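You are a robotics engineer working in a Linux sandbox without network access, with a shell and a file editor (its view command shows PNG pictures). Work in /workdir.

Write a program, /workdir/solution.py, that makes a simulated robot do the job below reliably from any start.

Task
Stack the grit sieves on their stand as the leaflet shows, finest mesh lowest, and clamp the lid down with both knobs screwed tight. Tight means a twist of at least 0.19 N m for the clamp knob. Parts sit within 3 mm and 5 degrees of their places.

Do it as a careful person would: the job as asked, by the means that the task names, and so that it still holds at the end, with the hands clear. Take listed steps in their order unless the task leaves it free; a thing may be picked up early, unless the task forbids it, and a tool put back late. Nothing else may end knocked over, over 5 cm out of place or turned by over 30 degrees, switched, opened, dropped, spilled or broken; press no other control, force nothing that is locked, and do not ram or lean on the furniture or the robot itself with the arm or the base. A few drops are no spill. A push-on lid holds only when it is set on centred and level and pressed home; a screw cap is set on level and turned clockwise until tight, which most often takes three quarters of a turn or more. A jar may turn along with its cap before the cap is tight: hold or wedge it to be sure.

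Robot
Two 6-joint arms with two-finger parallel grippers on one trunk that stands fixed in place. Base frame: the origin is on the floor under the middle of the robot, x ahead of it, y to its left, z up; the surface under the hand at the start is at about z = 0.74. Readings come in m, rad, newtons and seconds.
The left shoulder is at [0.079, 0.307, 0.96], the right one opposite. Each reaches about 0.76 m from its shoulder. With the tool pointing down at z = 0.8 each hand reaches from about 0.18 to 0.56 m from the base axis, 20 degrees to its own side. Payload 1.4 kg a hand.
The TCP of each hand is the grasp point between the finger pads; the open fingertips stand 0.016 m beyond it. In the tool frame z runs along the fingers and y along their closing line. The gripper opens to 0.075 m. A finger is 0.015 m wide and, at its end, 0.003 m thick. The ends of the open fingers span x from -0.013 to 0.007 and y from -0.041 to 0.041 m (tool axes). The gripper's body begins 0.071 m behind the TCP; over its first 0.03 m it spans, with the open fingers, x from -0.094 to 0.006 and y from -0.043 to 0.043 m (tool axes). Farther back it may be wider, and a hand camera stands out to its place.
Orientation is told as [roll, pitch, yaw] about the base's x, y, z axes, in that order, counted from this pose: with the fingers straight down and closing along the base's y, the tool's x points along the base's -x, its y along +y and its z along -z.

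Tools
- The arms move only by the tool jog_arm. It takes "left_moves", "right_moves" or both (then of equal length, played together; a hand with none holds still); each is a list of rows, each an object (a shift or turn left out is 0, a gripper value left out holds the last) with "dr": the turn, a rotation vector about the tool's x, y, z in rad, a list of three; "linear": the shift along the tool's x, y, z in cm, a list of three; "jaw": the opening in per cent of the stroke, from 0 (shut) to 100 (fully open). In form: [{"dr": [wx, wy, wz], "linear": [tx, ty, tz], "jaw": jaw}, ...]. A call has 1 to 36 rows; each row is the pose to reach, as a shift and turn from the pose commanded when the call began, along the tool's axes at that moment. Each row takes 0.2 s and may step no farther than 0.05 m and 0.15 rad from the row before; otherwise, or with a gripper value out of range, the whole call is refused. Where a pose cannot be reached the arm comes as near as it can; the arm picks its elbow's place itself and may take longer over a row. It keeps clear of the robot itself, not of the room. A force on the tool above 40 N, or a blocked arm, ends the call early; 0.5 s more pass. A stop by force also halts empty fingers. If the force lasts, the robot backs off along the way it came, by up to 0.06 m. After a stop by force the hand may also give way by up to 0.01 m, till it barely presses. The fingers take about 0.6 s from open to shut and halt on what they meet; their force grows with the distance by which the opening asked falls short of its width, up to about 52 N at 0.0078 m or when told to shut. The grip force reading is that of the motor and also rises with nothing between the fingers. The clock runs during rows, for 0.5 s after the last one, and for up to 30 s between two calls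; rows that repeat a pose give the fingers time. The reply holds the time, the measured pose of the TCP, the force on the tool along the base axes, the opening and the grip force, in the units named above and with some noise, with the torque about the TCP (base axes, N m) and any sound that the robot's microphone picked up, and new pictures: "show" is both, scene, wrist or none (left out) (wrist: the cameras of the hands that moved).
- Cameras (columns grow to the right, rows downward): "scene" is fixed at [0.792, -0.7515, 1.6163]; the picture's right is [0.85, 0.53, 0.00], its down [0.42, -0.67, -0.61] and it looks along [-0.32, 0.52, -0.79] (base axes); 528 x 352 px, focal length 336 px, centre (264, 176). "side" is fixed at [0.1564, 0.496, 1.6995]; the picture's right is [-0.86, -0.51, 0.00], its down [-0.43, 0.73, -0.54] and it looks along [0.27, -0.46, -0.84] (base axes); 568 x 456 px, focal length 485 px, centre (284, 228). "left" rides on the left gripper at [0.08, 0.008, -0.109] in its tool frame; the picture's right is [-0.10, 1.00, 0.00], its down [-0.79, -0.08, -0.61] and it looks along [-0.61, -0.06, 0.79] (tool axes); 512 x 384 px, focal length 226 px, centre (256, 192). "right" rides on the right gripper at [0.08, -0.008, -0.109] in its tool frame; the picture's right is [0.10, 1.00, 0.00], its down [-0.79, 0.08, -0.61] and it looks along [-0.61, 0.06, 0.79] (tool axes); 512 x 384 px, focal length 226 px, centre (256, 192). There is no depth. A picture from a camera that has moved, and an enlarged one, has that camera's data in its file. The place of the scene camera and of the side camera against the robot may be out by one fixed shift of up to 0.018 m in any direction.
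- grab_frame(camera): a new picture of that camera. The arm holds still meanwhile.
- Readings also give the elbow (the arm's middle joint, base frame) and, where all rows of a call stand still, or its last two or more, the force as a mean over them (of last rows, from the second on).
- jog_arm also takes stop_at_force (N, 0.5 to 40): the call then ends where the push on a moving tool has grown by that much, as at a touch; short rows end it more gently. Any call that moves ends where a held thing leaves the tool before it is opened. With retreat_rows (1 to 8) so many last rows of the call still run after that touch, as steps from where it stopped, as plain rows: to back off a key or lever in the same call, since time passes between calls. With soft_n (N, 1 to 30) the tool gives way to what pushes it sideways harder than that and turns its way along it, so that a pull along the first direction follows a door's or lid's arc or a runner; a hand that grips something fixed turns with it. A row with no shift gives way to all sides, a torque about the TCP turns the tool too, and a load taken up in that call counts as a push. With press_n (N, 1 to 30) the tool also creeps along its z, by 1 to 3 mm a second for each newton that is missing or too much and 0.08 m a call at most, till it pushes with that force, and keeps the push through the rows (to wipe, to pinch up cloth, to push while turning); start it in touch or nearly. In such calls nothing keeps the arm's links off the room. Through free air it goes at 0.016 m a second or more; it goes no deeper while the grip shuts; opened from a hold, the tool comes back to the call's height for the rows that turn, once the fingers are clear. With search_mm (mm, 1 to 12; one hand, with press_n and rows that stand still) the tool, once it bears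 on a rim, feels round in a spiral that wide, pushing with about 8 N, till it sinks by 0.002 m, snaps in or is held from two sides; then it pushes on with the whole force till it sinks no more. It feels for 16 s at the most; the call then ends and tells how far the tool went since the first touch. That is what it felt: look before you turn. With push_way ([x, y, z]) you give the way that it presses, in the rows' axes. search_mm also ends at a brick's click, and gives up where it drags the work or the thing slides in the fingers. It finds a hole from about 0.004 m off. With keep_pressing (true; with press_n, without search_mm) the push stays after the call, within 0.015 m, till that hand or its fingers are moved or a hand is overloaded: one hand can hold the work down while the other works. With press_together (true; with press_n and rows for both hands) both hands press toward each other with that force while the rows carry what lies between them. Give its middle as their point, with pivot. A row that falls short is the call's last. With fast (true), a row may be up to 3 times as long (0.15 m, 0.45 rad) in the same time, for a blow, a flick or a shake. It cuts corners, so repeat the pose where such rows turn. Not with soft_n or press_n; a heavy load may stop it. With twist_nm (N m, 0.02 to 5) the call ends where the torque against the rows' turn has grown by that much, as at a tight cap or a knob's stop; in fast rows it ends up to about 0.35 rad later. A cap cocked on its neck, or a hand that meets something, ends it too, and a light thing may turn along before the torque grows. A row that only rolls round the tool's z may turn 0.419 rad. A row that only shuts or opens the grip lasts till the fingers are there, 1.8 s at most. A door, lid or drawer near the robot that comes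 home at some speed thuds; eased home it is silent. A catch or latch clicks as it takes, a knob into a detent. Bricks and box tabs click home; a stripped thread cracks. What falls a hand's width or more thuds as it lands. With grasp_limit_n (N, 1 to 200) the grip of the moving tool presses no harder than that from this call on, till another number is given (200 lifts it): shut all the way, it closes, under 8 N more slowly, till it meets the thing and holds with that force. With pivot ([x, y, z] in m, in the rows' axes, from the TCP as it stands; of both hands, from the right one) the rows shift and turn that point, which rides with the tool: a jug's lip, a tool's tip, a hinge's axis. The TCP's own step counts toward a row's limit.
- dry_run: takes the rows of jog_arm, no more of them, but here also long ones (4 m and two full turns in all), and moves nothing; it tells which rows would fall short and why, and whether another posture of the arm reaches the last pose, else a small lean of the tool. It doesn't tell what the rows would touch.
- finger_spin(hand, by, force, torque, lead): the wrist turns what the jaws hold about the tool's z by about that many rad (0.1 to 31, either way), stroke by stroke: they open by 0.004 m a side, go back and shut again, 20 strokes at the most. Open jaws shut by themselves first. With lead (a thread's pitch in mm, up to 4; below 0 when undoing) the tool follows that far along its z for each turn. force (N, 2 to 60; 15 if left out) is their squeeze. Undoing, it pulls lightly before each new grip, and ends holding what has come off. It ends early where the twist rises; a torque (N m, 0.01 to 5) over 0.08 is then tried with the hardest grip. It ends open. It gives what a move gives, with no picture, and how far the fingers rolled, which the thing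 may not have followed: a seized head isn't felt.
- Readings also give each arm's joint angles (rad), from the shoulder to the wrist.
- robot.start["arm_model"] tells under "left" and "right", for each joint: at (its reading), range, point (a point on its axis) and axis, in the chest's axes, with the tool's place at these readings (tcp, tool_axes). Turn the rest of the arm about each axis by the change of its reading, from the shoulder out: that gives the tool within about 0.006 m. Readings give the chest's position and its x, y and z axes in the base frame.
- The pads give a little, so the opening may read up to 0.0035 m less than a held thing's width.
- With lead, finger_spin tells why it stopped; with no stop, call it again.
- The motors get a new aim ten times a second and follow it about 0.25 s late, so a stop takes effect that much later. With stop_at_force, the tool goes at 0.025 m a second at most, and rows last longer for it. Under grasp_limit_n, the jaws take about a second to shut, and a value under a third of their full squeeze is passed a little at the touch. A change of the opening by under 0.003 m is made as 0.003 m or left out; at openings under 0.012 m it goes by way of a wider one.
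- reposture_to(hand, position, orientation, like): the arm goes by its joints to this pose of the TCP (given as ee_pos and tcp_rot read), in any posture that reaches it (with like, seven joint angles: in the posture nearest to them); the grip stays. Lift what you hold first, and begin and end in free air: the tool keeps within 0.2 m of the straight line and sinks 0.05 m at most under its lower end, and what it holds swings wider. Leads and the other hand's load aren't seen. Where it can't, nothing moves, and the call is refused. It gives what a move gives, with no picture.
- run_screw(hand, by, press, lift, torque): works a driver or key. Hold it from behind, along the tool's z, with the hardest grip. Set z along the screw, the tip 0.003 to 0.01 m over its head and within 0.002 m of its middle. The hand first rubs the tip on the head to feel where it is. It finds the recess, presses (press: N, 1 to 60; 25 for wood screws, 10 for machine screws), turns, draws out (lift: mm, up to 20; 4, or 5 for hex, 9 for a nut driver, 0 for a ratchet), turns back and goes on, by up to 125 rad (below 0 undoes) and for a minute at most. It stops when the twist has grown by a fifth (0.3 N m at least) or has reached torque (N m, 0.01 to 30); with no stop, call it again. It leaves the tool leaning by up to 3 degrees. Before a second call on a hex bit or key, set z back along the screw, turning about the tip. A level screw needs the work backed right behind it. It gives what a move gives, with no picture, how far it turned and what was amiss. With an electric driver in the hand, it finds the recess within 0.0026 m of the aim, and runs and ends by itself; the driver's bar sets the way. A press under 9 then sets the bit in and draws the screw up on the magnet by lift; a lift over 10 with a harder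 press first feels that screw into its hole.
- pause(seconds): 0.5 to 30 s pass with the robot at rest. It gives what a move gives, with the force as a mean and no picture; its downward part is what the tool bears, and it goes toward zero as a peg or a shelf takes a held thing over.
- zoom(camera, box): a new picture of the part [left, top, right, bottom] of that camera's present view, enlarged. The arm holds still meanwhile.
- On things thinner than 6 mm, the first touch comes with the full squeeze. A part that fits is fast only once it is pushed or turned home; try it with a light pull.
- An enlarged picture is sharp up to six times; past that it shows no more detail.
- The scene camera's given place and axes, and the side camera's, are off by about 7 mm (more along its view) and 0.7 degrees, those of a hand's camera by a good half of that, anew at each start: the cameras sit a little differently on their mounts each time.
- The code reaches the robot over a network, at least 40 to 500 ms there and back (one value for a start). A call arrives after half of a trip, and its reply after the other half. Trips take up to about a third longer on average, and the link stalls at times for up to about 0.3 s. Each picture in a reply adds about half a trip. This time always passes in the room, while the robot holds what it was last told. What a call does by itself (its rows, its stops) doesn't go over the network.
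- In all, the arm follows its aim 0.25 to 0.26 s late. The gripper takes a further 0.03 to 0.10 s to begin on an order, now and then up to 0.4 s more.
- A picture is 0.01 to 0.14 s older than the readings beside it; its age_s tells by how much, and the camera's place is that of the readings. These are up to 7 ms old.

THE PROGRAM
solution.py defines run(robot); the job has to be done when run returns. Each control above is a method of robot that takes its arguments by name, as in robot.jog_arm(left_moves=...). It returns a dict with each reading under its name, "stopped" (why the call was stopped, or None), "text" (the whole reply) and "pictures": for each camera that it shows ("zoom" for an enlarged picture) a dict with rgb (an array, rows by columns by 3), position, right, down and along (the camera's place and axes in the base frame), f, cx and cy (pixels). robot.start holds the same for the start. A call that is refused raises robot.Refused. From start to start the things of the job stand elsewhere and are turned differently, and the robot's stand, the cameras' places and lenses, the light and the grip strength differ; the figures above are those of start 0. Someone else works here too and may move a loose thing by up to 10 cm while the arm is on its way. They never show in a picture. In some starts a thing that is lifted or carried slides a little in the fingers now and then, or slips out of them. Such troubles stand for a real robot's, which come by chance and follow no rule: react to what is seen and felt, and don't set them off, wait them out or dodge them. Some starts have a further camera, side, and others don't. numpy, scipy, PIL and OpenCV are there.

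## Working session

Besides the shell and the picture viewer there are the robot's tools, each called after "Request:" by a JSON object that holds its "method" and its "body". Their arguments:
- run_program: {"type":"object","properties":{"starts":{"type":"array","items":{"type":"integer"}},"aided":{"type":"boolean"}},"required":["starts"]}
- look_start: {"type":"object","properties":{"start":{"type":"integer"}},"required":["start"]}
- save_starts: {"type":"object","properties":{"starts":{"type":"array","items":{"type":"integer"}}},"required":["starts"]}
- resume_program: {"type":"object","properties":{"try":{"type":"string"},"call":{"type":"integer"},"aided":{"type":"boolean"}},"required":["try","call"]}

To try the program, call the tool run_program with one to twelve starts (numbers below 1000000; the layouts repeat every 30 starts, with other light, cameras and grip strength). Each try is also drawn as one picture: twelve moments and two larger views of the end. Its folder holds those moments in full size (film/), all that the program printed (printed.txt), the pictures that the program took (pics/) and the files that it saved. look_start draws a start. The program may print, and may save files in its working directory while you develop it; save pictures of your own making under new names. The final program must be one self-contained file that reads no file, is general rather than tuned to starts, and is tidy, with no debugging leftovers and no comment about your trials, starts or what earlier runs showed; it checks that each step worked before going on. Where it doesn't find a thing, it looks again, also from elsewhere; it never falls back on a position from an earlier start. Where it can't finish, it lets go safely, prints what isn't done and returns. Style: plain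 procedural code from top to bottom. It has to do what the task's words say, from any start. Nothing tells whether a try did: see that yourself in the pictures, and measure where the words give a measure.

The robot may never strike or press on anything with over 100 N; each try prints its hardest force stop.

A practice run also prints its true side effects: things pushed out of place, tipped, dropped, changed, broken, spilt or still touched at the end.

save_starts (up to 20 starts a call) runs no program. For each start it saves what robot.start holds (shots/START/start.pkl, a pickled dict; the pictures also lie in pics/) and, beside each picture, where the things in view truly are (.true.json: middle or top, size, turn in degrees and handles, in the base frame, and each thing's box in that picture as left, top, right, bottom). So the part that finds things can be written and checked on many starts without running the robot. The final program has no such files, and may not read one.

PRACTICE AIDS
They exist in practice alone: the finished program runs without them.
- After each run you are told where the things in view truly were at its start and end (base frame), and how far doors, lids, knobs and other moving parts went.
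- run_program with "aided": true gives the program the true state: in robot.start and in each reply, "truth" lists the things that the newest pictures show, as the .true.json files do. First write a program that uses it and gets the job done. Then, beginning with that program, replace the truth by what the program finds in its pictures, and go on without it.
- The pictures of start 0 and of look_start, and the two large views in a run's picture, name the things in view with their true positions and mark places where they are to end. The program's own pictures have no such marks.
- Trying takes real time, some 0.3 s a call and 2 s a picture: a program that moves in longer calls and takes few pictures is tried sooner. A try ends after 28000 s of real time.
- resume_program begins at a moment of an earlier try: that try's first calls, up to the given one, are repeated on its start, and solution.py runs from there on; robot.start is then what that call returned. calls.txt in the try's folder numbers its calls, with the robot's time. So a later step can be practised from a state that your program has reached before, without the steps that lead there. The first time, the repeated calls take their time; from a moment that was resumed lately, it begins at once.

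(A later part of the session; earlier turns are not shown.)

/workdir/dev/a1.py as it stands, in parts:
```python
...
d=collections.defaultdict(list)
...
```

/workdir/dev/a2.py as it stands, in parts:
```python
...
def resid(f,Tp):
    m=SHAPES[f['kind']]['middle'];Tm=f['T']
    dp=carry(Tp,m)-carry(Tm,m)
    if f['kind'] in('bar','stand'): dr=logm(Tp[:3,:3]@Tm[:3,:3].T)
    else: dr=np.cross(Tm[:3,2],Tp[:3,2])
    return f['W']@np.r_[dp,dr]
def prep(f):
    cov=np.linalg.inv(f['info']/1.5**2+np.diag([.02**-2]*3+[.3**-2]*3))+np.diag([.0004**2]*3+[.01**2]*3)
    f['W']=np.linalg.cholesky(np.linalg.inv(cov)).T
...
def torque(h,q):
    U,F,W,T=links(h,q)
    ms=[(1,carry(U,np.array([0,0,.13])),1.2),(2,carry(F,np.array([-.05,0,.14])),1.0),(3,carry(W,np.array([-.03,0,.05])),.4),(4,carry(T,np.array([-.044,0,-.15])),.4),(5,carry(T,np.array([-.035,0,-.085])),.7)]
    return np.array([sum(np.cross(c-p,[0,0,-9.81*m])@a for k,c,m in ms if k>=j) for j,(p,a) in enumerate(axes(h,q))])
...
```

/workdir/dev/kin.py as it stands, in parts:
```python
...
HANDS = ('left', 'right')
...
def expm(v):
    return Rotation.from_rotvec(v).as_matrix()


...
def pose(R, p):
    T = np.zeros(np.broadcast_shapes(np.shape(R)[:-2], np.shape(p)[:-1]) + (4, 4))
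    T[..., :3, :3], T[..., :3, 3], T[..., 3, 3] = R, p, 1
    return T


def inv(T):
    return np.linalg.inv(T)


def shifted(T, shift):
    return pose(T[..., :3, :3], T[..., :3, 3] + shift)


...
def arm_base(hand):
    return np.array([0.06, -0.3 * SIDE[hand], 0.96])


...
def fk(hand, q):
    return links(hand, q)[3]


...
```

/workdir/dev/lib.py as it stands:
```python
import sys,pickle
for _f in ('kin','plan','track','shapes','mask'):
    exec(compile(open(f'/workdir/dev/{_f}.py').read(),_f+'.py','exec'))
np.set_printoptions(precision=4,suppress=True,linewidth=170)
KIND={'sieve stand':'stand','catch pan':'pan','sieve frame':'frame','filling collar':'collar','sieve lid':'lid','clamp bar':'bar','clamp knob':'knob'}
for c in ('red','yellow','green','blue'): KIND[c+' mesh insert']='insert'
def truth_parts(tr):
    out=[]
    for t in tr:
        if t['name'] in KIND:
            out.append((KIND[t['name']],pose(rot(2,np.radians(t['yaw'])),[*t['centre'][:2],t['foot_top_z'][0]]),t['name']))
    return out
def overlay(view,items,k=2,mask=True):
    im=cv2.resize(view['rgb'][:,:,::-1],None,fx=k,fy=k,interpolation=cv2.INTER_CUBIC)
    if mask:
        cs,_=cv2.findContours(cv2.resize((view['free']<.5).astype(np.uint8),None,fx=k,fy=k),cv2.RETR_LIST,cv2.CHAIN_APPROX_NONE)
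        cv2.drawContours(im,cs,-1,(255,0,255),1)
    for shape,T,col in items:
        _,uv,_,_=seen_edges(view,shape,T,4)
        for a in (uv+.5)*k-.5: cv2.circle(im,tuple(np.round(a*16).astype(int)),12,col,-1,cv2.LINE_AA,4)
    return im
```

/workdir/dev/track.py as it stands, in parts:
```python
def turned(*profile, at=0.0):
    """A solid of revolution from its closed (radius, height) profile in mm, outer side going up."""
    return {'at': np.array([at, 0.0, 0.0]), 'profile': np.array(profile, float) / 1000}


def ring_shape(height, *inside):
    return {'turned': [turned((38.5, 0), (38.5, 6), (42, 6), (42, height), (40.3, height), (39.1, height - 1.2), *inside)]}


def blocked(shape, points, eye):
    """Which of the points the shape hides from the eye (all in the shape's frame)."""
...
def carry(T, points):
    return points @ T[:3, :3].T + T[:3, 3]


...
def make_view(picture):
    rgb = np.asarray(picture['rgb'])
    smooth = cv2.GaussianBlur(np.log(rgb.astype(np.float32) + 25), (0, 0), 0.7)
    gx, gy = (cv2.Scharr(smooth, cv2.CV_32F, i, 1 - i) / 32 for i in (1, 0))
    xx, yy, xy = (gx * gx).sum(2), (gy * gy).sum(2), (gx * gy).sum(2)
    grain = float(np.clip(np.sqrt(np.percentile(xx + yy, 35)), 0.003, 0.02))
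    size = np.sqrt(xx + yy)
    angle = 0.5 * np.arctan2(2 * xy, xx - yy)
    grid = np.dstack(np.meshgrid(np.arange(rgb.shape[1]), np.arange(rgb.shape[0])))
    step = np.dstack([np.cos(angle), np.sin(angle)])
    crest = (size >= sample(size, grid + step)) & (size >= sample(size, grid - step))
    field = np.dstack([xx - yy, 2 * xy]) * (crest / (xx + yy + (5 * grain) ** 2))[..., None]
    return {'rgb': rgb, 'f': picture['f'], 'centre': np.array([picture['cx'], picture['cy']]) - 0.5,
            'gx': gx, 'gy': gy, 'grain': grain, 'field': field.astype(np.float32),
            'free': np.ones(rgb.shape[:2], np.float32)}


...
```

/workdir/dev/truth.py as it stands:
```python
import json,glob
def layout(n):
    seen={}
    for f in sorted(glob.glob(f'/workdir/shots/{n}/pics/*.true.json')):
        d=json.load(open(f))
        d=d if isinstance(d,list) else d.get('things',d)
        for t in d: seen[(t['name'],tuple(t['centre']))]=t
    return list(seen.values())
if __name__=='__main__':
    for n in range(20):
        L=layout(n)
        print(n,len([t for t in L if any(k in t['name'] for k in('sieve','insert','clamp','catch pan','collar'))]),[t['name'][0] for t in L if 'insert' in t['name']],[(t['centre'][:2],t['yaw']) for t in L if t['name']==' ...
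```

```bash
cd /workdir/dev
python3 - <<'EOF'
import sys; sys.path.insert(0,'/workdir/dev')
from truth import layout
import collections
c=collections.Counter()
for n in range(20):
    for t in layout(n):
        if not any(k in t['name'] for k in('sieve','insert','clamp','catch pan','collar')): print(n,t['name'],t['centre'],t['size'],t['yaw'])
EOF
python3 - <<'EOF'
import re
s=open('/workdir/dev/track.py').read()
s=s.replace("""def ring_shape(height, *inside):
    return {'turned': [turned((38.5, 0), (38.5, 6), (42, 6), (42, height), (40.3, height), (39.1, height - 1.2), *inside)]}


""","")
s=s.replace("""    smooth = cv2.GaussianBlur(np.log(rgb.astype(np.float32) + 25), (0, 0), 0.7)
    gx, gy = (cv2.Scharr(smooth, cv2.CV_32F, i, 1 - i) / 32 for i in (1, 0))
""","""    smooth = cv2.GaussianBlur(rgb.astype(np.float32), (0, 0), 0.7)
    level = cv2.GaussianBlur(smooth, (0, 0), 8) + 25
    gx, gy = (cv2.Scharr(smooth, cv2.CV_32F, i, 1 - i) / 32 / level for i in (1, 0))
""")
open('/workdir/dev/track.py','w').write(s)
EOF
(python3 a1.py 006_start0; python3 a1.py 006_start5) > /tmp/a.txt 2>&1 & (python3 a1.py 006_start3; python3 a1.py 006_start9) > /tmp/b.txt 2>&1; wait; head -8 /tmp/b.txt
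cat > a3.py <<'EOF'
from a2 import *
import collections
for run in sys.argv[1:]:
    parts,obs=pickle.load(open(f'/tmp/fits_{run}.pkl','rb'))
    for o in obs:
        for f in o['fits']: prep(f)
        o['tau']=torque(o['hand'],o['q'])
    for h in HANDS:
        O=[o for o in obs if o['hand']==h and o['fits']]
        def cam(o,x):
            q=o['q']+x[:6]+x[6:12]*o['tau']+x[12:18]*np.tanh(o['tau']/.05)+x[30:36]*np.sign(o['q']-o['q_prev'])
            T=pose(expm(x[27:30]),np.zeros(3));T[:3,3]=x[24:27]+arm_base(h)-T[:3,:3]@arm_base(h)
            return T@fk(h,q)@inv(fk(h,o['q']))@o['C']@pose(expm(x[21:24]),x[18:21])
        def pred(o,f,x,Ci):
            T=Ci@parts[f['j']][1];m=carry(T,SHAPES[f['kind']]['middle']);r2=(m[0]**2+m[1]**2)/m[2]**2
            m2=m.copy();m2[2]/=(1+x[36]+2*x[37]*r2); m2[:2]*=(1+x[36]+x[37]*r2)/(1+x[36]+2*x[37]*r2)
            return shifted(T,m2-m)
        for name,sd in (('nobase',[.03]*6+[0,.005,.005,.02,.02,.02]+[0,.01,.01,.01,.01,.01]+[.005]*3+[.01]*3+[0]*6+[.01]*6+[.02,.02]),('all',[.03]*6+[0,.005,.005,.02,.02,.02]+[0,.01,.01,.01,.01,.01]+[.005]*3+[.01]*3+[.003]*3+[.01]*3+[.01]*6+[.02,.02])):
            sd=np.array(sd,float);on=sd>0
            def full(y):
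                x=np.zeros(38);x[on]=y*sd[on];return x
            def R(y):
                x=full(y);r=[]
                for o in O:
                    Ci=inv(cam(o,x));r+=[resid(f,pred(o,f,x,Ci)) for f in o['fits']]
                return np.r_[np.concatenate(r),y]
            s=least_squares(R,np.zeros(on.sum()),loss='soft_l1',max_nfev=12)
            x=full(s.x)
            e=[];kd=collections.defaultdict(list)
            for o in O:
                Ci=inv(cam(o,x))
                for f in o['fits']:
                    m=SHAPES[f['kind']]['middle'];d=carry(pred(o,f,x,Ci),m)-carry(f['T'],m);ray=carry(f['T'],m);L=np.linalg.norm(ray);ray/=L
                    e.append((np.linalg.norm(d-ray*(d@ray)),d@ray));kd[f['kind']].append(d@ray/L*100)
            e=np.array(e)*1000
            print(run,h,name,'cost %.0f n %d'%(s.cost,len(e)),'lat med %.2f p90 %.2f'%tuple(np.percentile(e[:,0],[50,90])),{k:round(float(np.median(v)),2) for k,v in kd.items()},'lens',x[36:])
            if name=='all': print('    off',np.degrees(x[:6]).round(2),'sag',(x[6:12]*1000).round(1),'lash',np.degrees(x[12:18]).round(2),'\n    cam',(x[18:21]*1000).round(1),np.degrees(x[21:24]).round(2),'base',(x[24:27]*1000).round(1),np.degrees(x[27:30]).round(2),'dir',np.degrees(x[30:36]).round(2))
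EOF
export OMP_NUM_THREADS=1; python3 a3.py 006_start0 006_start3 > /tmp/a.txt & python3 a3.py 006_start5 006_start9 >/tmp/b.txt; wait; cat /tmp/a.txt /tmp/b.txt
```

```text
0 small blue echeveria [0.386, 0.771, 0.77] [0.04, 0.04, 0.06] -90.0
1 small blue echeveria [0.336, 0.621, 0.77] [0.04, 0.04, 0.06] -90.0
4 small blue echeveria [0.386, 0.571, 0.77] [0.04, 0.04, 0.06] -90.0
6 leaflet [0.707, -0.022, 0.873] [0.42, 0.193, 0.265] -102.0
7 leaflet [0.726, 0.027, 0.873] [0.42, 0.193, 0.265] -89.0
8 leaflet [0.699, 0.096, 0.873] [0.42, 0.193, 0.265] -90.0
10 leaflet [0.743, 0.153, 0.873] [0.42, 0.193, 0.265] -91.0
14 small blue echeveria [0.336, 0.721, 0.77] [0.04, 0.04, 0.06] -90.0
stand 18 [0.3697 0.4137 0.5028]
pan 24 [0.4539 0.4802 0.571 ]
frame 63 [0.3568 0.3886 0.4553]
insert 76 [0.4877 0.5512 0.6456]
bar 22 [0.581  0.7104 0.8407]
knob 33 [0.5665 0.6949 0.7681]
collar 12 [0.406  0.4899 0.5743]
lid 14 [0.5044 0.5509 0.5992]
006_start0 left nobase cost 373 n 115 lat med 1.08 p90 2.60 {'frame': -0.03, 'collar': -0.12, 'stand': -0.41, 'pan': -0.36, 'bar': -0.65, 'knob': -1.24, 'insert': -2.41} lens [ 0.0026 -0.0016]
006_start0 left all cost 220 n 115 lat med 0.57 p90 1.24 {'frame': -0.17, 'collar': -0.29, 'stand': -0.37, 'pan': -0.55, 'bar': -0.62, 'knob': -1.17, 'insert': -2.45} lens [ 0.0003 -0.0016]
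    off [-0.16 -0.16 -0.06  0.17 -0.32 -1.64] sag [0.  0.7 1.3 3.1 5.3 0.1] lash [ 0.   -0.02 -0.01  0.11  0.07  0.02] 
    cam [0.9 2.  3.2] [-0.02  0.06  0.11] base [ 1.7 -1.1 -1.6] [-0.   -0.56  0.02] dir [-0.09 -0.02  0.   -0.02 -0.01 -0.03]
006_start0 right nobase cost 674 n 148 lat med 1.42 p90 3.24 {'stand': -0.41, 'insert': -0.79, 'bar': -0.86, 'knob': -1.32, 'lid': -1.25, 'pan': -1.81, 'frame': -2.07} lens [ 0.0036 -0.0024]
006_start0 right all cost 357 n 148 lat med 0.59 p90 1.32 {'stand': -0.04, 'insert': -1.09, 'bar': -0.77, 'knob': -1.93, 'lid': -1.76, 'pan': -1.9, 'frame': -1.45} lens [-0.0011 -0.0024]
    off [-0.73 -0.11 -0.05  1.05 -2.72 -0.98] sag [0.  0.5 0.4 3.2 2.2 0.4] lash [ 0.   -0.01 -0.01  0.11  0.07  0.12] 
    cam [-0.6  1.4 -7.5] [ 0.29 -0.1  -0.18] base [ 4.9 -2.3 -2.5] [-0.01 -0.33 -0.08] dir [-0.13  0.   -0.01  0.   -0.02  0.01]
006_start3 left nobase cost 606 n 124 lat med 1.41 p90 3.08 {'stand': 0.14, 'pan': -0.79, 'frame': -0.24, 'insert': -1.59, 'bar': -0.71, 'knob': -1.61, 'collar': 0.53} lens [-0.0028 -0.0007]
006_start3 left all cost 312 n 124 lat med 0.69 p90 1.41 {'stand': -0.02, 'pan': -0.94, 'frame': -0.45, 'insert': -1.96, 'bar': -1.06, 'knob': -1.83, 'collar': -0.03} lens [-0.006  -0.0032]
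    off [-0.19  0.36  0.14 -0.48 -0.37 -0.26] sag [0.  0.6 0.8 2.6 3.  0. ] lash [0.   0.04 0.02 0.14 0.   0.01] 
    cam [-2.5  3.   0.1] [-0.21 -0.04  0.07] base [-0.6 -1.1 -2.1] [ 0.16 -1.08  0.02] dir [-0.07 -0.01  0.01 -0.01 -0.03 -0.03]
006_start3 right nobase cost 724 n 138 lat med 1.76 p90 3.77 {'insert': -0.41, 'lid': -0.46, 'knob': -2.55, 'frame': -0.46, 'bar': -1.12, 'stand': -0.43, 'pan': -2.11, 'collar': -5.07} lens [-0.0027  0.0007]
006_start3 right all cost 378 n 138 lat med 0.69 p90 1.64 {'insert': -0.88, 'lid': -1.1, 'knob': -2.9, 'frame': -0.28, 'bar': -1.33, 'stand': -0.32, 'pan': -1.91, 'collar': -4.63} lens [-0.0055 -0.0022]
    off [-0.33  0.4  -0.04  0.87 -1.27 -0.14] sag [0.  0.3 0.7 4.2 7.3 0. ] lash [ 0.    0.04 -0.    0.24  0.17  0.  ] 
    cam [-1.5  2.8 -3.3] [-0.69  0.05  0.07] base [ 4.7 -1.6 -0.8] [ 0.26 -0.67 -0.04] dir [-0.06 -0.01  0.01  0.01  0.01  0.01]
006_start5 left nobase cost 1121 n 116 lat med 2.09 p90 10.46 {'frame': -0.21, 'collar': -0.09, 'stand': -0.09, 'pan': -0.03, 'bar': 0.39, 'insert': -0.47, 'lid': 1.0, 'knob': -1.22} lens [-0.0065 -0.0015]
006_start5 left all cost 274 n 116 lat med 0.69 p90 1.26 {'frame': -0.51, 'collar': -0.32, 'stand': -0.32, 'pan': -0.77, 'bar': 0.23, 'insert': -1.01, 'lid': 1.46, 'knob': -1.67} lens [-0.007  -0.0018]
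    off [-0.48  0.18  0.19  1.5  -1.29  0.94] sag [0.  0.7 1.2 2.7 1.  0. ] lash [0.   0.02 0.02 0.24 0.14 0.  ] 
    cam [ 0.3  1.6 17.3] [ 0.39 -0.02 -0.14] base [ 8.6  0.4 -2.7] [ 0.16 -0.89  0.05] dir [-0.07 -0.03 -0.   -0.04  0.02 -0.01]
006_start5 right nobase cost 511 n 116 lat med 1.26 p90 2.89 {'insert': -1.07, 'lid': 0.0, 'knob': -1.11, 'stand': -0.7, 'bar': -0.19, 'pan': -1.55} lens [-0.0059 -0.0003]
006_start5 right all cost 292 n 116 lat med 0.65 p90 1.36 {'insert': -1.29, 'lid': -0.09, 'knob': -1.42, 'stand': -0.54, 'bar': -0.76, 'pan': -1.89} lens [-0.0025 -0.0002]
    off [-0.73  0.05  0.32 -0.29 -2.47  0.16] sag [ 0.   0.8  0.3 -1.5 -5.7 -0. ] lash [ 0.    0.01  0.04  0.21  0.02 -0.  ] 
    cam [-2.3 -4.4 -8.7] [0.25 0.12 0.26] base [ 1.2 -1.1 -2.4] [-0.34 -0.89 -0.08] dir [-0.12 -0.01 -0.   -0.01 -0.03 -0.03]
006_start9 left nobase cost 238 n 105 lat med 0.86 p90 1.71 {'stand': -0.0, 'frame': -0.43, 'collar': -0.11, 'pan': -0.61, 'insert': -0.91, 'knob': -0.91, 'bar': -1.53} lens [-0.0032 -0.0027]
006_start9 left all cost 156 n 105 lat med 0.60 p90 1.20 {'stand': 0.04, 'frame': -0.25, 'collar': -0.17, 'pan': -0.52, 'insert': -1.51, 'knob': -0.95, 'bar': -1.87} lens [-0.0028 -0.0015]
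    off [ 0.01  0.32  0.09 -2.06  0.03  0.63] sag [0.  0.6 1.6 0.2 4.8 0.1] lash [0.   0.03 0.01 0.34 0.13 0.03] 
    cam [-2.8  2.  -0.5] [-0.09 -0.12 -0.09] base [-5.6 -0.2 -0.3] [-0.01 -1.04 -0.  ] dir [-0.1  -0.04 -0.03 -0.03 -0.02 -0.01]
006_start9 right nobase cost 731 n 142 lat med 1.59 p90 3.35 {'stand': -0.28, 'pan': -1.22, 'insert': -1.09, 'bar': -2.31, 'knob': -1.27, 'lid': -0.09, 'frame': 0.35} lens [-0.0059 -0.0036]
006_start9 right all cost 417 n 142 lat med 0.68 p90 1.65 {'stand': -0.4, 'pan': -1.32, 'insert': -1.14, 'bar': -1.99, 'knob': -1.43, 'lid': 0.2, 'frame': 0.02} lens [-0.0033 -0.0014]
    off [-0.85 -0.14  0.31 -0.81 -2.61  2.99] sag [ 0.   0.8 -0.   6.4 13.3 -0.4] lash [ 0.   -0.02  0.03  0.14  0.03 -0.11] 
    cam [ 2.8 -0.9  3.4] [ 0.05 -0.09  0.05] base [-2.4 -4.5 -1.3] [-0.2  -0.8  -0.09] dir [-0.06 -0.02 -0.01 -0.01 -0.02 -0.  ]
```

```bash
cd /workdir/dev; python3 - <<'EOF'
import pickle
for n in range(0,20,3):
    s=pickle.load(open(f'/workdir/shots/{n}/start.pkl','rb'))
    print(n,s['chest position'],s['left_ee_pos'],s['right_ee_pos'],s['left_tcp_rot'],{k:(round(p['f']),p['rgb'].shape[:2]) for k,p in s['pictures'].items()})
EOF
ls ../runs/004_start0/pics | head -20; head -12 ../runs/004_start0/calls.txt | cut -c1-200; cat ../runs/004_start0/pics/$(ls ../runs/004_start0/pics | grep zoom.*json | head -1)
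cat > a4.py <<'EOF'
from a2 import *
for run in sys.argv[1:]:
    parts,obs=pickle.load(open(f'/tmp/fits_{run}.pkl','rb'))
    for o in obs:
        for f in o['fits']:
            m=carry(f['T'],SHAPES[f['kind']]['middle']);L=np.linalg.norm(m);ray=m/L
            cov=np.linalg.inv(f['info']/1.5**2+np.diag([.02**-2]*3+[.3**-2]*3))+np.diag([.0004**2]*3+[.015**2]*3)
            cov[:3,:3]+=np.outer(ray,ray)*(0.5*L/225/SHAPES[f['kind']]['radius']*L)**2
            f['W']=np.linalg.cholesky(np.linalg.inv(cov)).T
        q=o['q'];o['tau0']=torque(o['hand'],q)
        o['trig']=np.array([0,np.sin(q[1]),np.sin(q[1]+q[2]),np.sin(q[1]+q[2]+q[3]),np.tanh(5*(q[4]-np.pi/2)),0])
    for h in HANDS:
        O=[o for o in obs if o['hand']==h and o['fits']]
        for name,key,sag,dr in (('none','trig',[0]*6,0),('dir','trig',[0]*6,1),('trig','trig',[0,.01,.01,.01,.004,0],1),('tau','tau0',[0,.005,.005,.02,.02,.02],1)):
            def cam(o,x):
                q=o['q']+x[:6]+x[6:12]*o[key];q[0]-=dr*0.0016*np.sign(o['q']-o['q_prev'])[0]
                T=pose(expm(x[21:24]),np.zeros(3));T[:3,3]=x[18:21]+arm_base(h)-T[:3,:3]@arm_base(h)
                return T@fk(h,q)@inv(fk(h,o['q']))@o['C']@pose(expm(x[15:18]),x[12:15])
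            sd=np.array([.03]*6+sag+[.005]*3+[.01]*3+[.004]*3+[.01]*3,float);on=sd>0
            def full(y):
                x=np.zeros(24);x[on]=y*sd[on];return x
            def R(y):
                x=full(y);r=[]
                for o in O:
                    Ci=inv(cam(o,x));r+=[resid(f,Ci@parts[f['j']][1]) for f in o['fits']]
                return np.r_[np.concatenate(r),y]
            s=least_squares(R,np.zeros(on.sum()),loss='soft_l1',max_nfev=10)
            x=full(s.x);e=[]
            for o in O:
                Ci=inv(cam(o,x))
                for f in o['fits']:
                    m=SHAPES[f['kind']]['middle'];d=carry(Ci@parts[f['j']][1],m)-carry(f['T'],m);ray=carry(f['T'],m);ray/=np.linalg.norm(ray)
                    e.append(np.linalg.norm(d-ray*(d@ray))*1000)
            print(run,h,name,'cost %.0f'%s.cost,'lat %.2f %.2f'%tuple(np.percentile(e,[50,90])),(x[6:12]*1000).round(1),'cam',(x[12:15]*1000).round(1),'base',(x[18:21]*1000).round(1),np.degrees(x[21:]).round(2))
EOF
export OMP_NUM_THREADS=1; python3 a4.py 006_start0 006_start3 > /tmp/a.txt & python3 a4.py 006_start5 006_start9 >/tmp/b.txt; wait; cat /tmp/a.txt /tmp/b.txt
```

```text
0 [-0.0001, 0.0001, 0.9599] [0.2945, 0.4098, 0.9781] [0.3257, -0.2232, 0.9787] [0.007, -0.002, 0.002] {'scene': (336, (352, 528)), 'right': (226, (384, 512)), 'left': (226, (384, 512)), 'side': (485, (456, 568))}
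3 [0.0, -0.0001, 0.9599] [0.2978, 0.1502, 0.9801] [0.2742, -0.4457, 0.9804] [-0.005, 0.002, -0.003] {'scene': (413, (352, 528)), 'right': (226, (384, 512)), 'left': (226, (384, 512)), 'side': (486, (456, 568))}
6 [-0.0, -0.0002, 0.9601] [0.2928, 0.1591, 0.979] [0.3111, -0.1219, 0.9789] [0.0, 0.005, -0.003] {'scene': (361, (352, 528)), 'right': (226, (384, 512)), 'left': (226, (384, 512)), 'side': (626, (456, 568))}
9 [-0.0, 0.0001, 0.9601] [0.2813, 0.1797, 1.0192] [0.2614, -0.0764, 1.0029] [-0.002, 0.002, -0.002] {'scene': (439, (352, 528)), 'right': (226, (384, 512)), 'left': (226, (384, 512)), 'side': (626, (456, 568))}
12 [0.0, 0.0, 0.9601] [0.3094, 0.2413, 1.0229] [0.2705, -0.0419, 0.98] [-0.005, 0.011, -0.003] {'scene': (390, (352, 528)), 'right': (226, (384, 512)), 'left': (226, (384, 512)), 'side': (626, (456, 568))}
15 [0.0002, -0.0001, 0.96] [0.2977, 0.1485, 0.98] [0.3127, -0.1174, 0.98] [-0.003, 0.005, -0.003] {'scene': (335, (352, 528)), 'right': (226, (384, 512)), 'left': (226, (384, 512)), 'side': (626, (456, 568))}
18 [0.0001, 0.0002, 0.96] [0.3036, 0.1388, 0.98] [0.2924, -0.1605, 0.9799] [-0.004, 0.0, -0.004] {'scene': (342, (352, 528)), 'right': (226, (384, 512)), 'left': (226, (384, 512)), 'side': (484, (456, 568))}
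000_left.json
000_left.png
000_right.json
000_right.png
000_scene.json
000_scene.png
000_side.json
000_side.png
004_left.json
004_left.png
005_zoom.json
005_zoom.png
007_left.json
007_left.png
009_zoom.json
009_zoom.png
012_left.json
012_left.png
014_zoom.json
014_zoom.png
1 1.9 s jog_arm
2 5.0 s jog_arm
3 6.8 s jog_arm
4 7.4 s zoom
5 9.9 s jog_arm
6 12.0 s jog_arm
7 12.6 s zoom
8 14.3 s jog_arm
9 16.0 s jog_arm
10 17.3 s jog_arm
11 17.9 s zoom
12 18.6 s zoom
{"position": [0.4452, 0.3219, 0.8692], "right": [0.0722, 0.9948, 0.072], "down": [0.11, -0.0796, 0.9907], "along": [0.9913, -0.0636, -0.1152], "f": 644.9, "cx": 274.6, "cy": 546.7, "age_s": 0.035}006_start0 left none cost 207 lat 0.77 1.86 [0. 0. 0. 0. 0. 0.] cam [1.4 2.8 2.5] base [ 1.3 -0.6 -1.5] [-0.13 -0.9   0.01]
006_start0 left dir cost 170 lat 0.66 1.40 [0. 0. 0. 0. 0. 0.] cam [1.4 2.7 2.6] base [ 0.8 -0.8 -1.8] [-0.03 -0.8   0.01]
006_start0 left trig cost 148 lat 0.59 1.35 [ 0.   5.8  7.  10.  -2.5  0. ] cam [1.1 2.  3.1] base [ 2.2 -1.3 -1.7] [ 0.05 -0.52  0.02]
006_start0 left tau cost 152 lat 0.59 1.36 [ 0.   0.7  1.5  2.9  7.7 -0. ] cam [1.1 1.8 3.2] base [ 2.  -1.2 -1.3] [ 0.02 -0.54  0.02]
006_start0 right none cost 369 lat 1.14 1.88 [0. 0. 0. 0. 0. 0.] cam [ 0.3  3.2 -9.7] base [ 4.8 -2.9 -4.4] [ 0.01 -0.3  -0.07]
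006_start0 right dir cost 279 lat 0.77 1.64 [0. 0. 0. 0. 0. 0.] cam [ 0.1  2.6 -9.2] base [ 4.6 -2.8 -3.8] [ 0.01 -0.34 -0.08]
006_start0 right trig cost 241 lat 0.71 1.38 [0.  6.7 2.9 6.1 0.2 0. ] cam [-0.6  2.1 -8.7] base [ 5.5 -2.8 -4. ] [-0.05 -0.16 -0.07]
006_start0 right tau cost 335 lat 0.89 1.98 [0.  0.3 0.4 9.7 3.9 0. ] cam [-1.3 -1.7 -5.7] base [ 3.  -1.4  0.5] [-0.12 -0.23 -0.07]
006_start3 left none cost 268 lat 0.89 1.91 [0. 0. 0. 0. 0. 0.] cam [-2.2  3.5 -2.9] base [-0.5 -0.7 -1.5] [ 0.15 -1.15  0.01]
006_start3 left dir cost 252 lat 0.81 1.82 [0. 0. 0. 0. 0. 0.] cam [-2.   3.9 -3. ] base [-0.8 -0.9 -2.3] [ 0.15 -1.15  0.02]
006_start3 left trig cost 216 lat 0.64 1.53 [0.  4.7 3.6 8.7 0.2 0. ] cam [-2.1  3.4 -1.9] base [-0.4 -1.1 -1.8] [ 0.12 -1.04  0.02]
006_start3 left tau cost 217 lat 0.64 1.57 [ 0.   0.6  0.5  5.4  3.  -0.1] cam [-2.2  2.9 -1.3] base [-0.6 -0.9 -1.4] [ 0.1  -1.07  0.02]
006_start3 right none cost 280 lat 0.82 1.93 [0. 0. 0. 0. 0. 0.] cam [-2.1  4.2 -6.9] base [ 4.6 -1.8 -4.9] [ 0.29 -0.72 -0.04]
006_start3 right dir cost 262 lat 0.74 1.67 [0. 0. 0. 0. 0. 0.] cam [-2.   5.3 -7.5] base [ 4.5 -1.7 -6. ] [ 0.29 -0.75 -0.04]
006_start3 right trig cost 231 lat 0.65 1.63 [ 0.   5.   8.8 11.9 -3.   0. ] cam [-2.2  4.9 -6.2] base [ 5.1 -1.4 -6.4] [ 0.26 -0.68 -0.03]
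006_start3 right tau cost 250 lat 0.76 1.55 [ 0.   0.6  0.8  5.3 13.7 -0. ] cam [-1.8  2.6 -4.7] base [ 5.5 -1.6 -1. ] [ 0.26 -0.62 -0.03]
006_start5 left none cost 228 lat 0.77 1.62 [0. 0. 0. 0. 0. 0.] cam [ 0.5  2.4 13.8] base [ 8.8 -0.3 -2.8] [ 0.29 -0.91  0.06]
006_start5 left dir cost 223 lat 0.78 1.53 [0. 0. 0. 0. 0. 0.] cam [ 0.5  2.2 13.9] base [ 8.5 -0.1 -3.1] [ 0.26 -0.89  0.05]
006_start5 left trig cost 204 lat 0.73 1.40 [ 0.   3.7  3.8  2.4 -0.   0. ] cam [ 0.4  2.1 14.2] base [ 9.1  0.2 -2.8] [ 0.25 -0.77  0.05]
006_start5 left tau cost 208 lat 0.74 1.43 [ 0.   0.6  1.7 -0.7 -3.5  0. ] cam [ 0.4  2.5 13.9] base [ 9.2  0.2 -2.6] [ 0.25 -0.7   0.05]
006_start5 right none cost 282 lat 0.89 2.02 [0. 0. 0. 0. 0. 0.] cam [-1.9 -6.3 -9.2] base [ 1.7 -1.3  1.4] [-0.22 -0.86 -0.08]
006_start5 right dir cost 229 lat 0.76 1.62 [0. 0. 0. 0. 0. 0.] cam [-1.9 -5.3 -8.9] base [ 0.  -1.5 -0.3] [-0.2  -1.08 -0.08]
006_start5 right trig cost 205 lat 0.69 1.29 [ 0.   7.2  3.9  3.9 -1.   0. ] cam [-1.9 -5.7 -8.2] base [ 1.7 -1.1 -1.2] [-0.33 -0.83 -0.08]
006_start5 right tau cost 299 lat 0.97 2.31 [ 0.   1.3  0.8  1.7 -3.5  0. ] cam [-2.1 -6.3 -9. ] base [ 2.2 -1.5 -2.2] [-0.36 -0.79 -0.08]
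006_start9 left none cost 191 lat 0.91 1.66 [0. 0. 0. 0. 0. 0.] cam [-2.9  3.  -2.5] base [-5.9 -0.4 -1.1] [-0.04 -1.22  0.  ]
006_start9 left dir cost 152 lat 0.70 1.65 [0. 0. 0. 0. 0. 0.] cam [-2.8  3.5 -2.8] base [-6.5 -0.3 -1.7] [-0.03 -1.18 -0.  ]
006_start9 left trig cost 125 lat 0.65 1.35 [ 0.   7.8  3.5  6.9 -3.7  0. ] cam [-2.8  2.7 -1.4] base [-5.2  0.  -1.9] [-0.02 -0.97 -0.  ]
006_start9 left tau cost 129 lat 0.64 1.35 [ 0.   0.9  1.   1.6 11.2  0.1] cam [-2.7  2.5 -1.5] base [-5.2 -0.  -1.5] [-0.03 -1.    0.  ]
006_start9 right none cost 420 lat 0.96 2.21 [0. 0. 0. 0. 0. 0.] cam [2.6 2.2 0.4] base [-3.5 -4.4 -5.3] [-0.24 -1.   -0.09]
006_start9 right dir cost 400 lat 1.05 2.11 [0. 0. 0. 0. 0. 0.] cam [ 3.3 -0.7  0.6] base [-1.8 -4.  -1.5] [-0.51 -0.44 -0.1 ]
006_start9 right trig cost 342 lat 0.81 1.82 [0.  5.3 2.4 5.7 1.  0. ] cam [ 3.1 -0.8  0.6] base [-0.8 -3.6 -1.6] [-0.48 -0.31 -0.09]
006_start9 right tau cost 326 lat 0.78 1.74 [ 0.   0.8 -0.2  8.3 10.8 -0.2] cam [ 3.3 -1.1  2.2] base [-1.9 -4.5 -2.8] [-0.27 -0.67 -0.09]
```

```bash
mkdir -p /workdir/dev/src && cd /workdir/dev/src && cat > 10_kin.py <<'EOF'
from types import SimpleNamespace as Record

import cv2
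import numpy as np
from scipy import ndimage
from scipy.spatial.transform import Rotation

TABLE = 0.74
UP = np.array([0.0, 0.0, 1.0])


# ---------------------------------------------------------------- poses

def rot(axis, angle):
    """Rotation matrices about a coordinate axis, for one angle or an array of them."""
    R = np.zeros(np.shape(angle) + (3, 3))
    i, j = (axis + 1) % 3, (axis + 2) % 3
    R[..., axis, axis] = 1
    R[..., i, i] = R[..., j, j] = np.cos(angle)
    R[..., j, i] = np.sin(angle)
    R[..., i, j] = -R[..., j, i]
    return R


def expm(v):
    return Rotation.from_rotvec(v).as_matrix()


def logm(R):
    return Rotation.from_matrix(R).as_rotvec()


def pose(R, p):
    T = np.zeros(np.broadcast_shapes(np.shape(R)[:-2], np.shape(p)[:-1]) + (4, 4))
    T[..., :3, :3], T[..., :3, 3], T[..., 3, 3] = R, p, 1
    return T


def inv(T):
    return np.linalg.inv(T)


def carry(T, points):
    return points @ T[:3, :3].T + T[:3, 3]


def shifted(T, shift):
    return pose(T[..., :3, :3], T[..., :3, 3] + shift)


def nudged(T, step, pivot):
    """T turned by step[3:] about the pivot and shifted by step[:3]."""
    turn = expm(step[3:])
    return pose(turn @ T[:3, :3], pivot + turn @ (T[:3, 3] - pivot) + step[:3])


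def upright(x, y, z=TABLE, yaw=0.0):
    return pose(rot(2, yaw), [x, y, z])


def yaw_of(T):
    return np.arctan2(T[1, 0], T[0, 0])


def tilt_of(T):
    return np.arccos(np.clip(T[2, 2], -1, 1))


# ---------------------------------------------------------------- the arms

DOWN = np.diag([-1.0, 1.0, -1.0])
Q_LOW = np.array([-2.0, -1.535, 0.035, -1.535, 0.035, -2.059])
Q_HIGH = np.array([2.0, 2.059, 3.054, 1.535, 3.106, 2.059])
UPPER, FORE, FORE_BEND, WRIST = 0.264, np.hypot(0.06, 0.245), np.arctan2(0.06, 0.245), 0.074
TCP_OFFSET = np.array([0.044, 0.0, 0.1663])
SAG = np.array([0.0058, 0.0045, 0.007])
PLAY = 0.0016
# An arm's errors: six joint offsets, shift and turn of its mount, shift and turn of its camera.
ERROR_SD = np.array([0.01] * 3 + [0.03] * 3 + [0.004] * 3 + [0.005, 0.015, 0.002] + [0.004, 0.004, 0.008] + [0.006] * 3)


def tool_rotation(yaw, pitch):
    """Fingers closing level, leaning by `pitch` from straight down toward the heading `yaw`."""
    return rot(2, yaw) @ rot(1, -np.asarray(pitch)) @ DOWN


def links(side, q):
    """Frames of the upper arm, forearm, wrist and tool on the arm's mount, for one set of joint angles or many."""
    R1 = rot(2, side * q[..., 0])
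    R2 = R1 @ rot(1, q[..., 1])
    R3 = R2 @ rot(1, q[..., 2])
    R4 = R3 @ rot(1, q[..., 3])
    R6 = R4 @ rot(0, side * (q[..., 4] - np.pi / 2)) @ rot(2, side * q[..., 5])
    shoulder = 0.02 * R1[..., 0]
    elbow = shoulder + UPPER * R2[..., 2]
    wrist = elbow + R3 @ [-0.06, 0, 0.245]
    return pose(R2, shoulder), pose(R3, elbow), pose(R4, wrist), pose(R6, wrist + WRIST * R4[..., 2] + R6 @ TCP_OFFSET)


def joints(side, T):
    """Elbow-up joint angles for tool poses on the arm's mount."""
    R = T[..., :3, :3]
    hub = T[..., :3, 3] - R @ TCP_OFFSET
    heading = np.arctan2(hub[..., 1], hub[..., 0])
    M = rot(2, -heading) @ R
    swing = -np.arcsin(np.clip(M[..., 1, 2], -1, 1))
    pitch = np.arctan2(M[..., 0, 2], M[..., 2, 2]) % (2 * np.pi)
    roll = np.arctan2(M[..., 1, 0], M[..., 1, 1])
    r = np.hypot(hub[..., 0], hub[..., 1]) - 0.02 - WRIST * np.sin(pitch)
    z = hub[..., 2] - WRIST * np.cos(pitch)
    bend = np.arccos(np.clip((r * r + z * z - UPPER ** 2 - FORE ** 2) / (2 * UPPER * FORE), -1, 1))
    lift = np.arctan2(r, z) - np.arctan2(FORE * np.sin(bend), UPPER + FORE * np.cos(bend))
    bend = bend + FORE_BEND
    return np.stack([side * heading, lift, bend, pitch - lift - bend, side * swing + np.pi / 2, side * roll], -1)


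def joint_room(q):
    """How far joint angles are from the nearest limit or a stretched elbow; below 0 is out of reach."""
    return np.minimum(np.minimum(q - Q_LOW, Q_HIGH - q).min(-1), (q[..., 2] - FORE_BEND - 0.2) / 2)


def mount(side, error=np.zeros(18)):
    return pose(expm(error[9:12]), error[6:9] + [0.06, -0.3 * side, 0.96])


def give(q, error, play):
    """How far the links stand from what their motors read."""
    offset = np.zeros(q.shape) + error[:6]
    offset[..., 0] += play
    offset[..., 1:4] += SAG * np.sin(np.cumsum(q[..., 1:4], -1))
    return offset


def true_links(arm, q):
    return [mount(arm.side, arm.error) @ T for T in links(arm.side, q + give(q, arm.error, arm.play))]


def tool_pose(arm):
    return true_links(arm, arm.q)[3]


def camera_poses(arm, q, play, error):
    tool = mount(arm.side, error) @ links(arm.side, q + give(q, error, play))[3]
    return tool @ shifted(arm.eye, error[12:15]) @ pose(expm(error[15:]), np.zeros(3))


def motor_angles(arm, T):
    """The joint readings that bring the true tool to the poses T."""
    q = joints(arm.side, inv(mount(arm.side, arm.error)) @ T)
    return q - give(q, arm.error, arm.play)


def read_pose(reply, hand):
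    return pose(Rotation.from_euler('xyz', reply[hand + '_tcp_rot']).as_matrix() @ DOWN, reply[hand + '_ee_pos'])


def picture_pose(picture):
    return pose(Rotation.from_matrix(np.array([picture['right'], picture['down'], picture['along']]).T).as_matrix(),
                picture['position'])


def new_arm(start, hand, side):
    tool = read_pose(start, hand)
    return Record(hand=hand, side=side, error=np.zeros(18), play=0.0, parked=False, part=None, load=None, jaw=0.075,
                  q=joints(side, inv(mount(side)) @ tool), eye=inv(tool) @ picture_pose(start['pictures'][hand]))
EOF
cat > ../devlog.py <<'EOF'
import pickle, time, traceback
LOG=[]
def _strip(r):
    r=dict(r)
    r['pictures']={k:{a:b for a,b in p.items() if a!='rgb'} for k,p in r.get('pictures',{}).items()}
    return r
class Spy:
    def __init__(s,robot):
        s._r=robot;s.start=robot.start;s.Refused=robot.Refused;LOG.append(('start',{},_strip(robot.start)))
    def __getattr__(s,name):
        def f(**kw):
            r=getattr(s._r,name)(**kw);LOG.append((name,kw,_strip(r)));return r
        return f
_run=run
def run(robot):
    try: _run(Spy(robot))
    except Exception: print(traceback.format_exc()[-1200:])
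    finally: pickle.dump(LOG,open('log.pkl','wb'))
EOF
cat > ../e5.py <<'EOF'
def run(robot):
    r=robot.start
    arms=[new_arm(r,'left',-1.0),new_arm(r,'right',1.0)]
    def go(arm,q,jaw=100,show='none'):
        nonlocal r
        n=int(max(np.linalg.norm((q-arm.q)*[.5,.45,.35,.25,.2,.05])/0.03,np.abs(q-arm.q).sum()/0.14))+1
        Q=arm.q+np.outer(np.minimum(np.arange(1,n+3)/n,1),q-arm.q)
        D=inv(read_pose(r,arm.hand))@mount(arm.side)@links(arm.side,Q)[3]
        r=robot.jog_arm(**{arm.hand+'_moves':[{'dr':logm(d[:3,:3]).tolist(),'linear':(100*d[:3,3]).tolist(),'jaw':jaw} for d in D]},show=show)
        if r['stopped']: print(r['stopped'])
        arm.q=joints(arm.side,inv(mount(arm.side))@read_pose(r,arm.hand))
    def post(arm,a,rad,z,pitch,off):
        a=-arm.side*np.radians(a)
        q=joints(arm.side,pose(tool_rotation(a-arm.side*np.radians(off),np.radians(pitch)),[rad*np.cos(a),rad*np.sin(a),z-0.96]))
        if joint_room(q)<0.02: print('room',a,rad,joint_room(q))
        return q
    for arm in arms:
        go(arm,post(arm,np.degrees(-arm.q[0]),0.22,1.03,12,0))
        go(arm,post(arm,45,0.22,1.04,15,0))
    for arm in arms:
        for k,v in enumerate(((35,0.36,1.04,18,0),(15,0.36,1.04,22,-45),(0,0.45,1.04,32,0),(-20,0.36,1.04,22,45),(-40,0.36,1.04,20,0),(-25,0.2,1.03,6,0),(20,0.2,1.03,6,0))):
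            go(arm,post(arm,*v))
            for box in ([0,0,272,204],[240,0,512,204]): r=robot.zoom(camera=arm.hand,box=box)
            if k==2:
                r=robot.grab_frame(camera=arm.hand)
            if k==0:
                for jaw in (0,40,100):
                    go(arm,arm.q,jaw);r=robot.zoom(camera=arm.hand,box=[156,125,356,275])
        go(arm,post(arm,45,0.22,1.04,15,0))
EOF
cd /workdir; cat dev/src/10_kin.py dev/e5.py dev/devlog.py > solution.py; cd dev; python3 - <<'EOF'
exec(open('src/10_kin.py').read())
for v in ((35,0.36,1.04,18,0),(15,0.36,1.04,22,-45),(0,0.45,1.04,32,0),(-20,0.36,1.04,22,45),(-40,0.36,1.04,20,0),(-25,0.2,1.03,6,0),(20,0.2,1.03,6,0),(0,.22,1.03,12,0),(45,.22,1.04,15,0)):
    a,rad,z,pitch,off=v;a=np.radians(a)
    q=joints(-1,pose(tool_rotation(a+np.radians(off),np.radians(pitch)),[rad*np.cos(a),rad*np.sin(a),z-0.96]))
    print(v,q.round(2),joint_room(q).round(3))
EOF
```

```text
(35, 0.36, 1.04, 18, 0) [-0.61  0.25  1.3   1.28  1.57 -0.  ] 0.254
(15, 0.36, 1.04, 22, -45) [-0.31  0.24  1.31  1.33  1.29 -0.79] 0.208
(0, 0.45, 1.04, 32, 0) [-0.    0.37  1.2   1.02  1.57 -0.  ] 0.379
(-20, 0.36, 1.04, 22, 45) [0.39 0.24 1.31 1.33 1.85 0.79] 0.208
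(-40, 0.36, 1.04, 20, 0) [0.7  0.21 1.35 1.23 1.57 0.  ] 0.303
(-25, 0.2, 1.03, 6, 0) [ 0.44 -0.18  1.78  1.44  1.57  0.  ] 0.094
(20, 0.2, 1.03, 6, 0) [-0.35 -0.18  1.78  1.44  1.57  0.  ] 0.094
(0, 0.22, 1.03, 12, 0) [-0.   -0.2   1.79  1.34  1.57 -0.  ] 0.192
(45, 0.22, 1.04, 15, 0) [-0.79 -0.24  1.78  1.34  1.57  0.  ] 0.197
```

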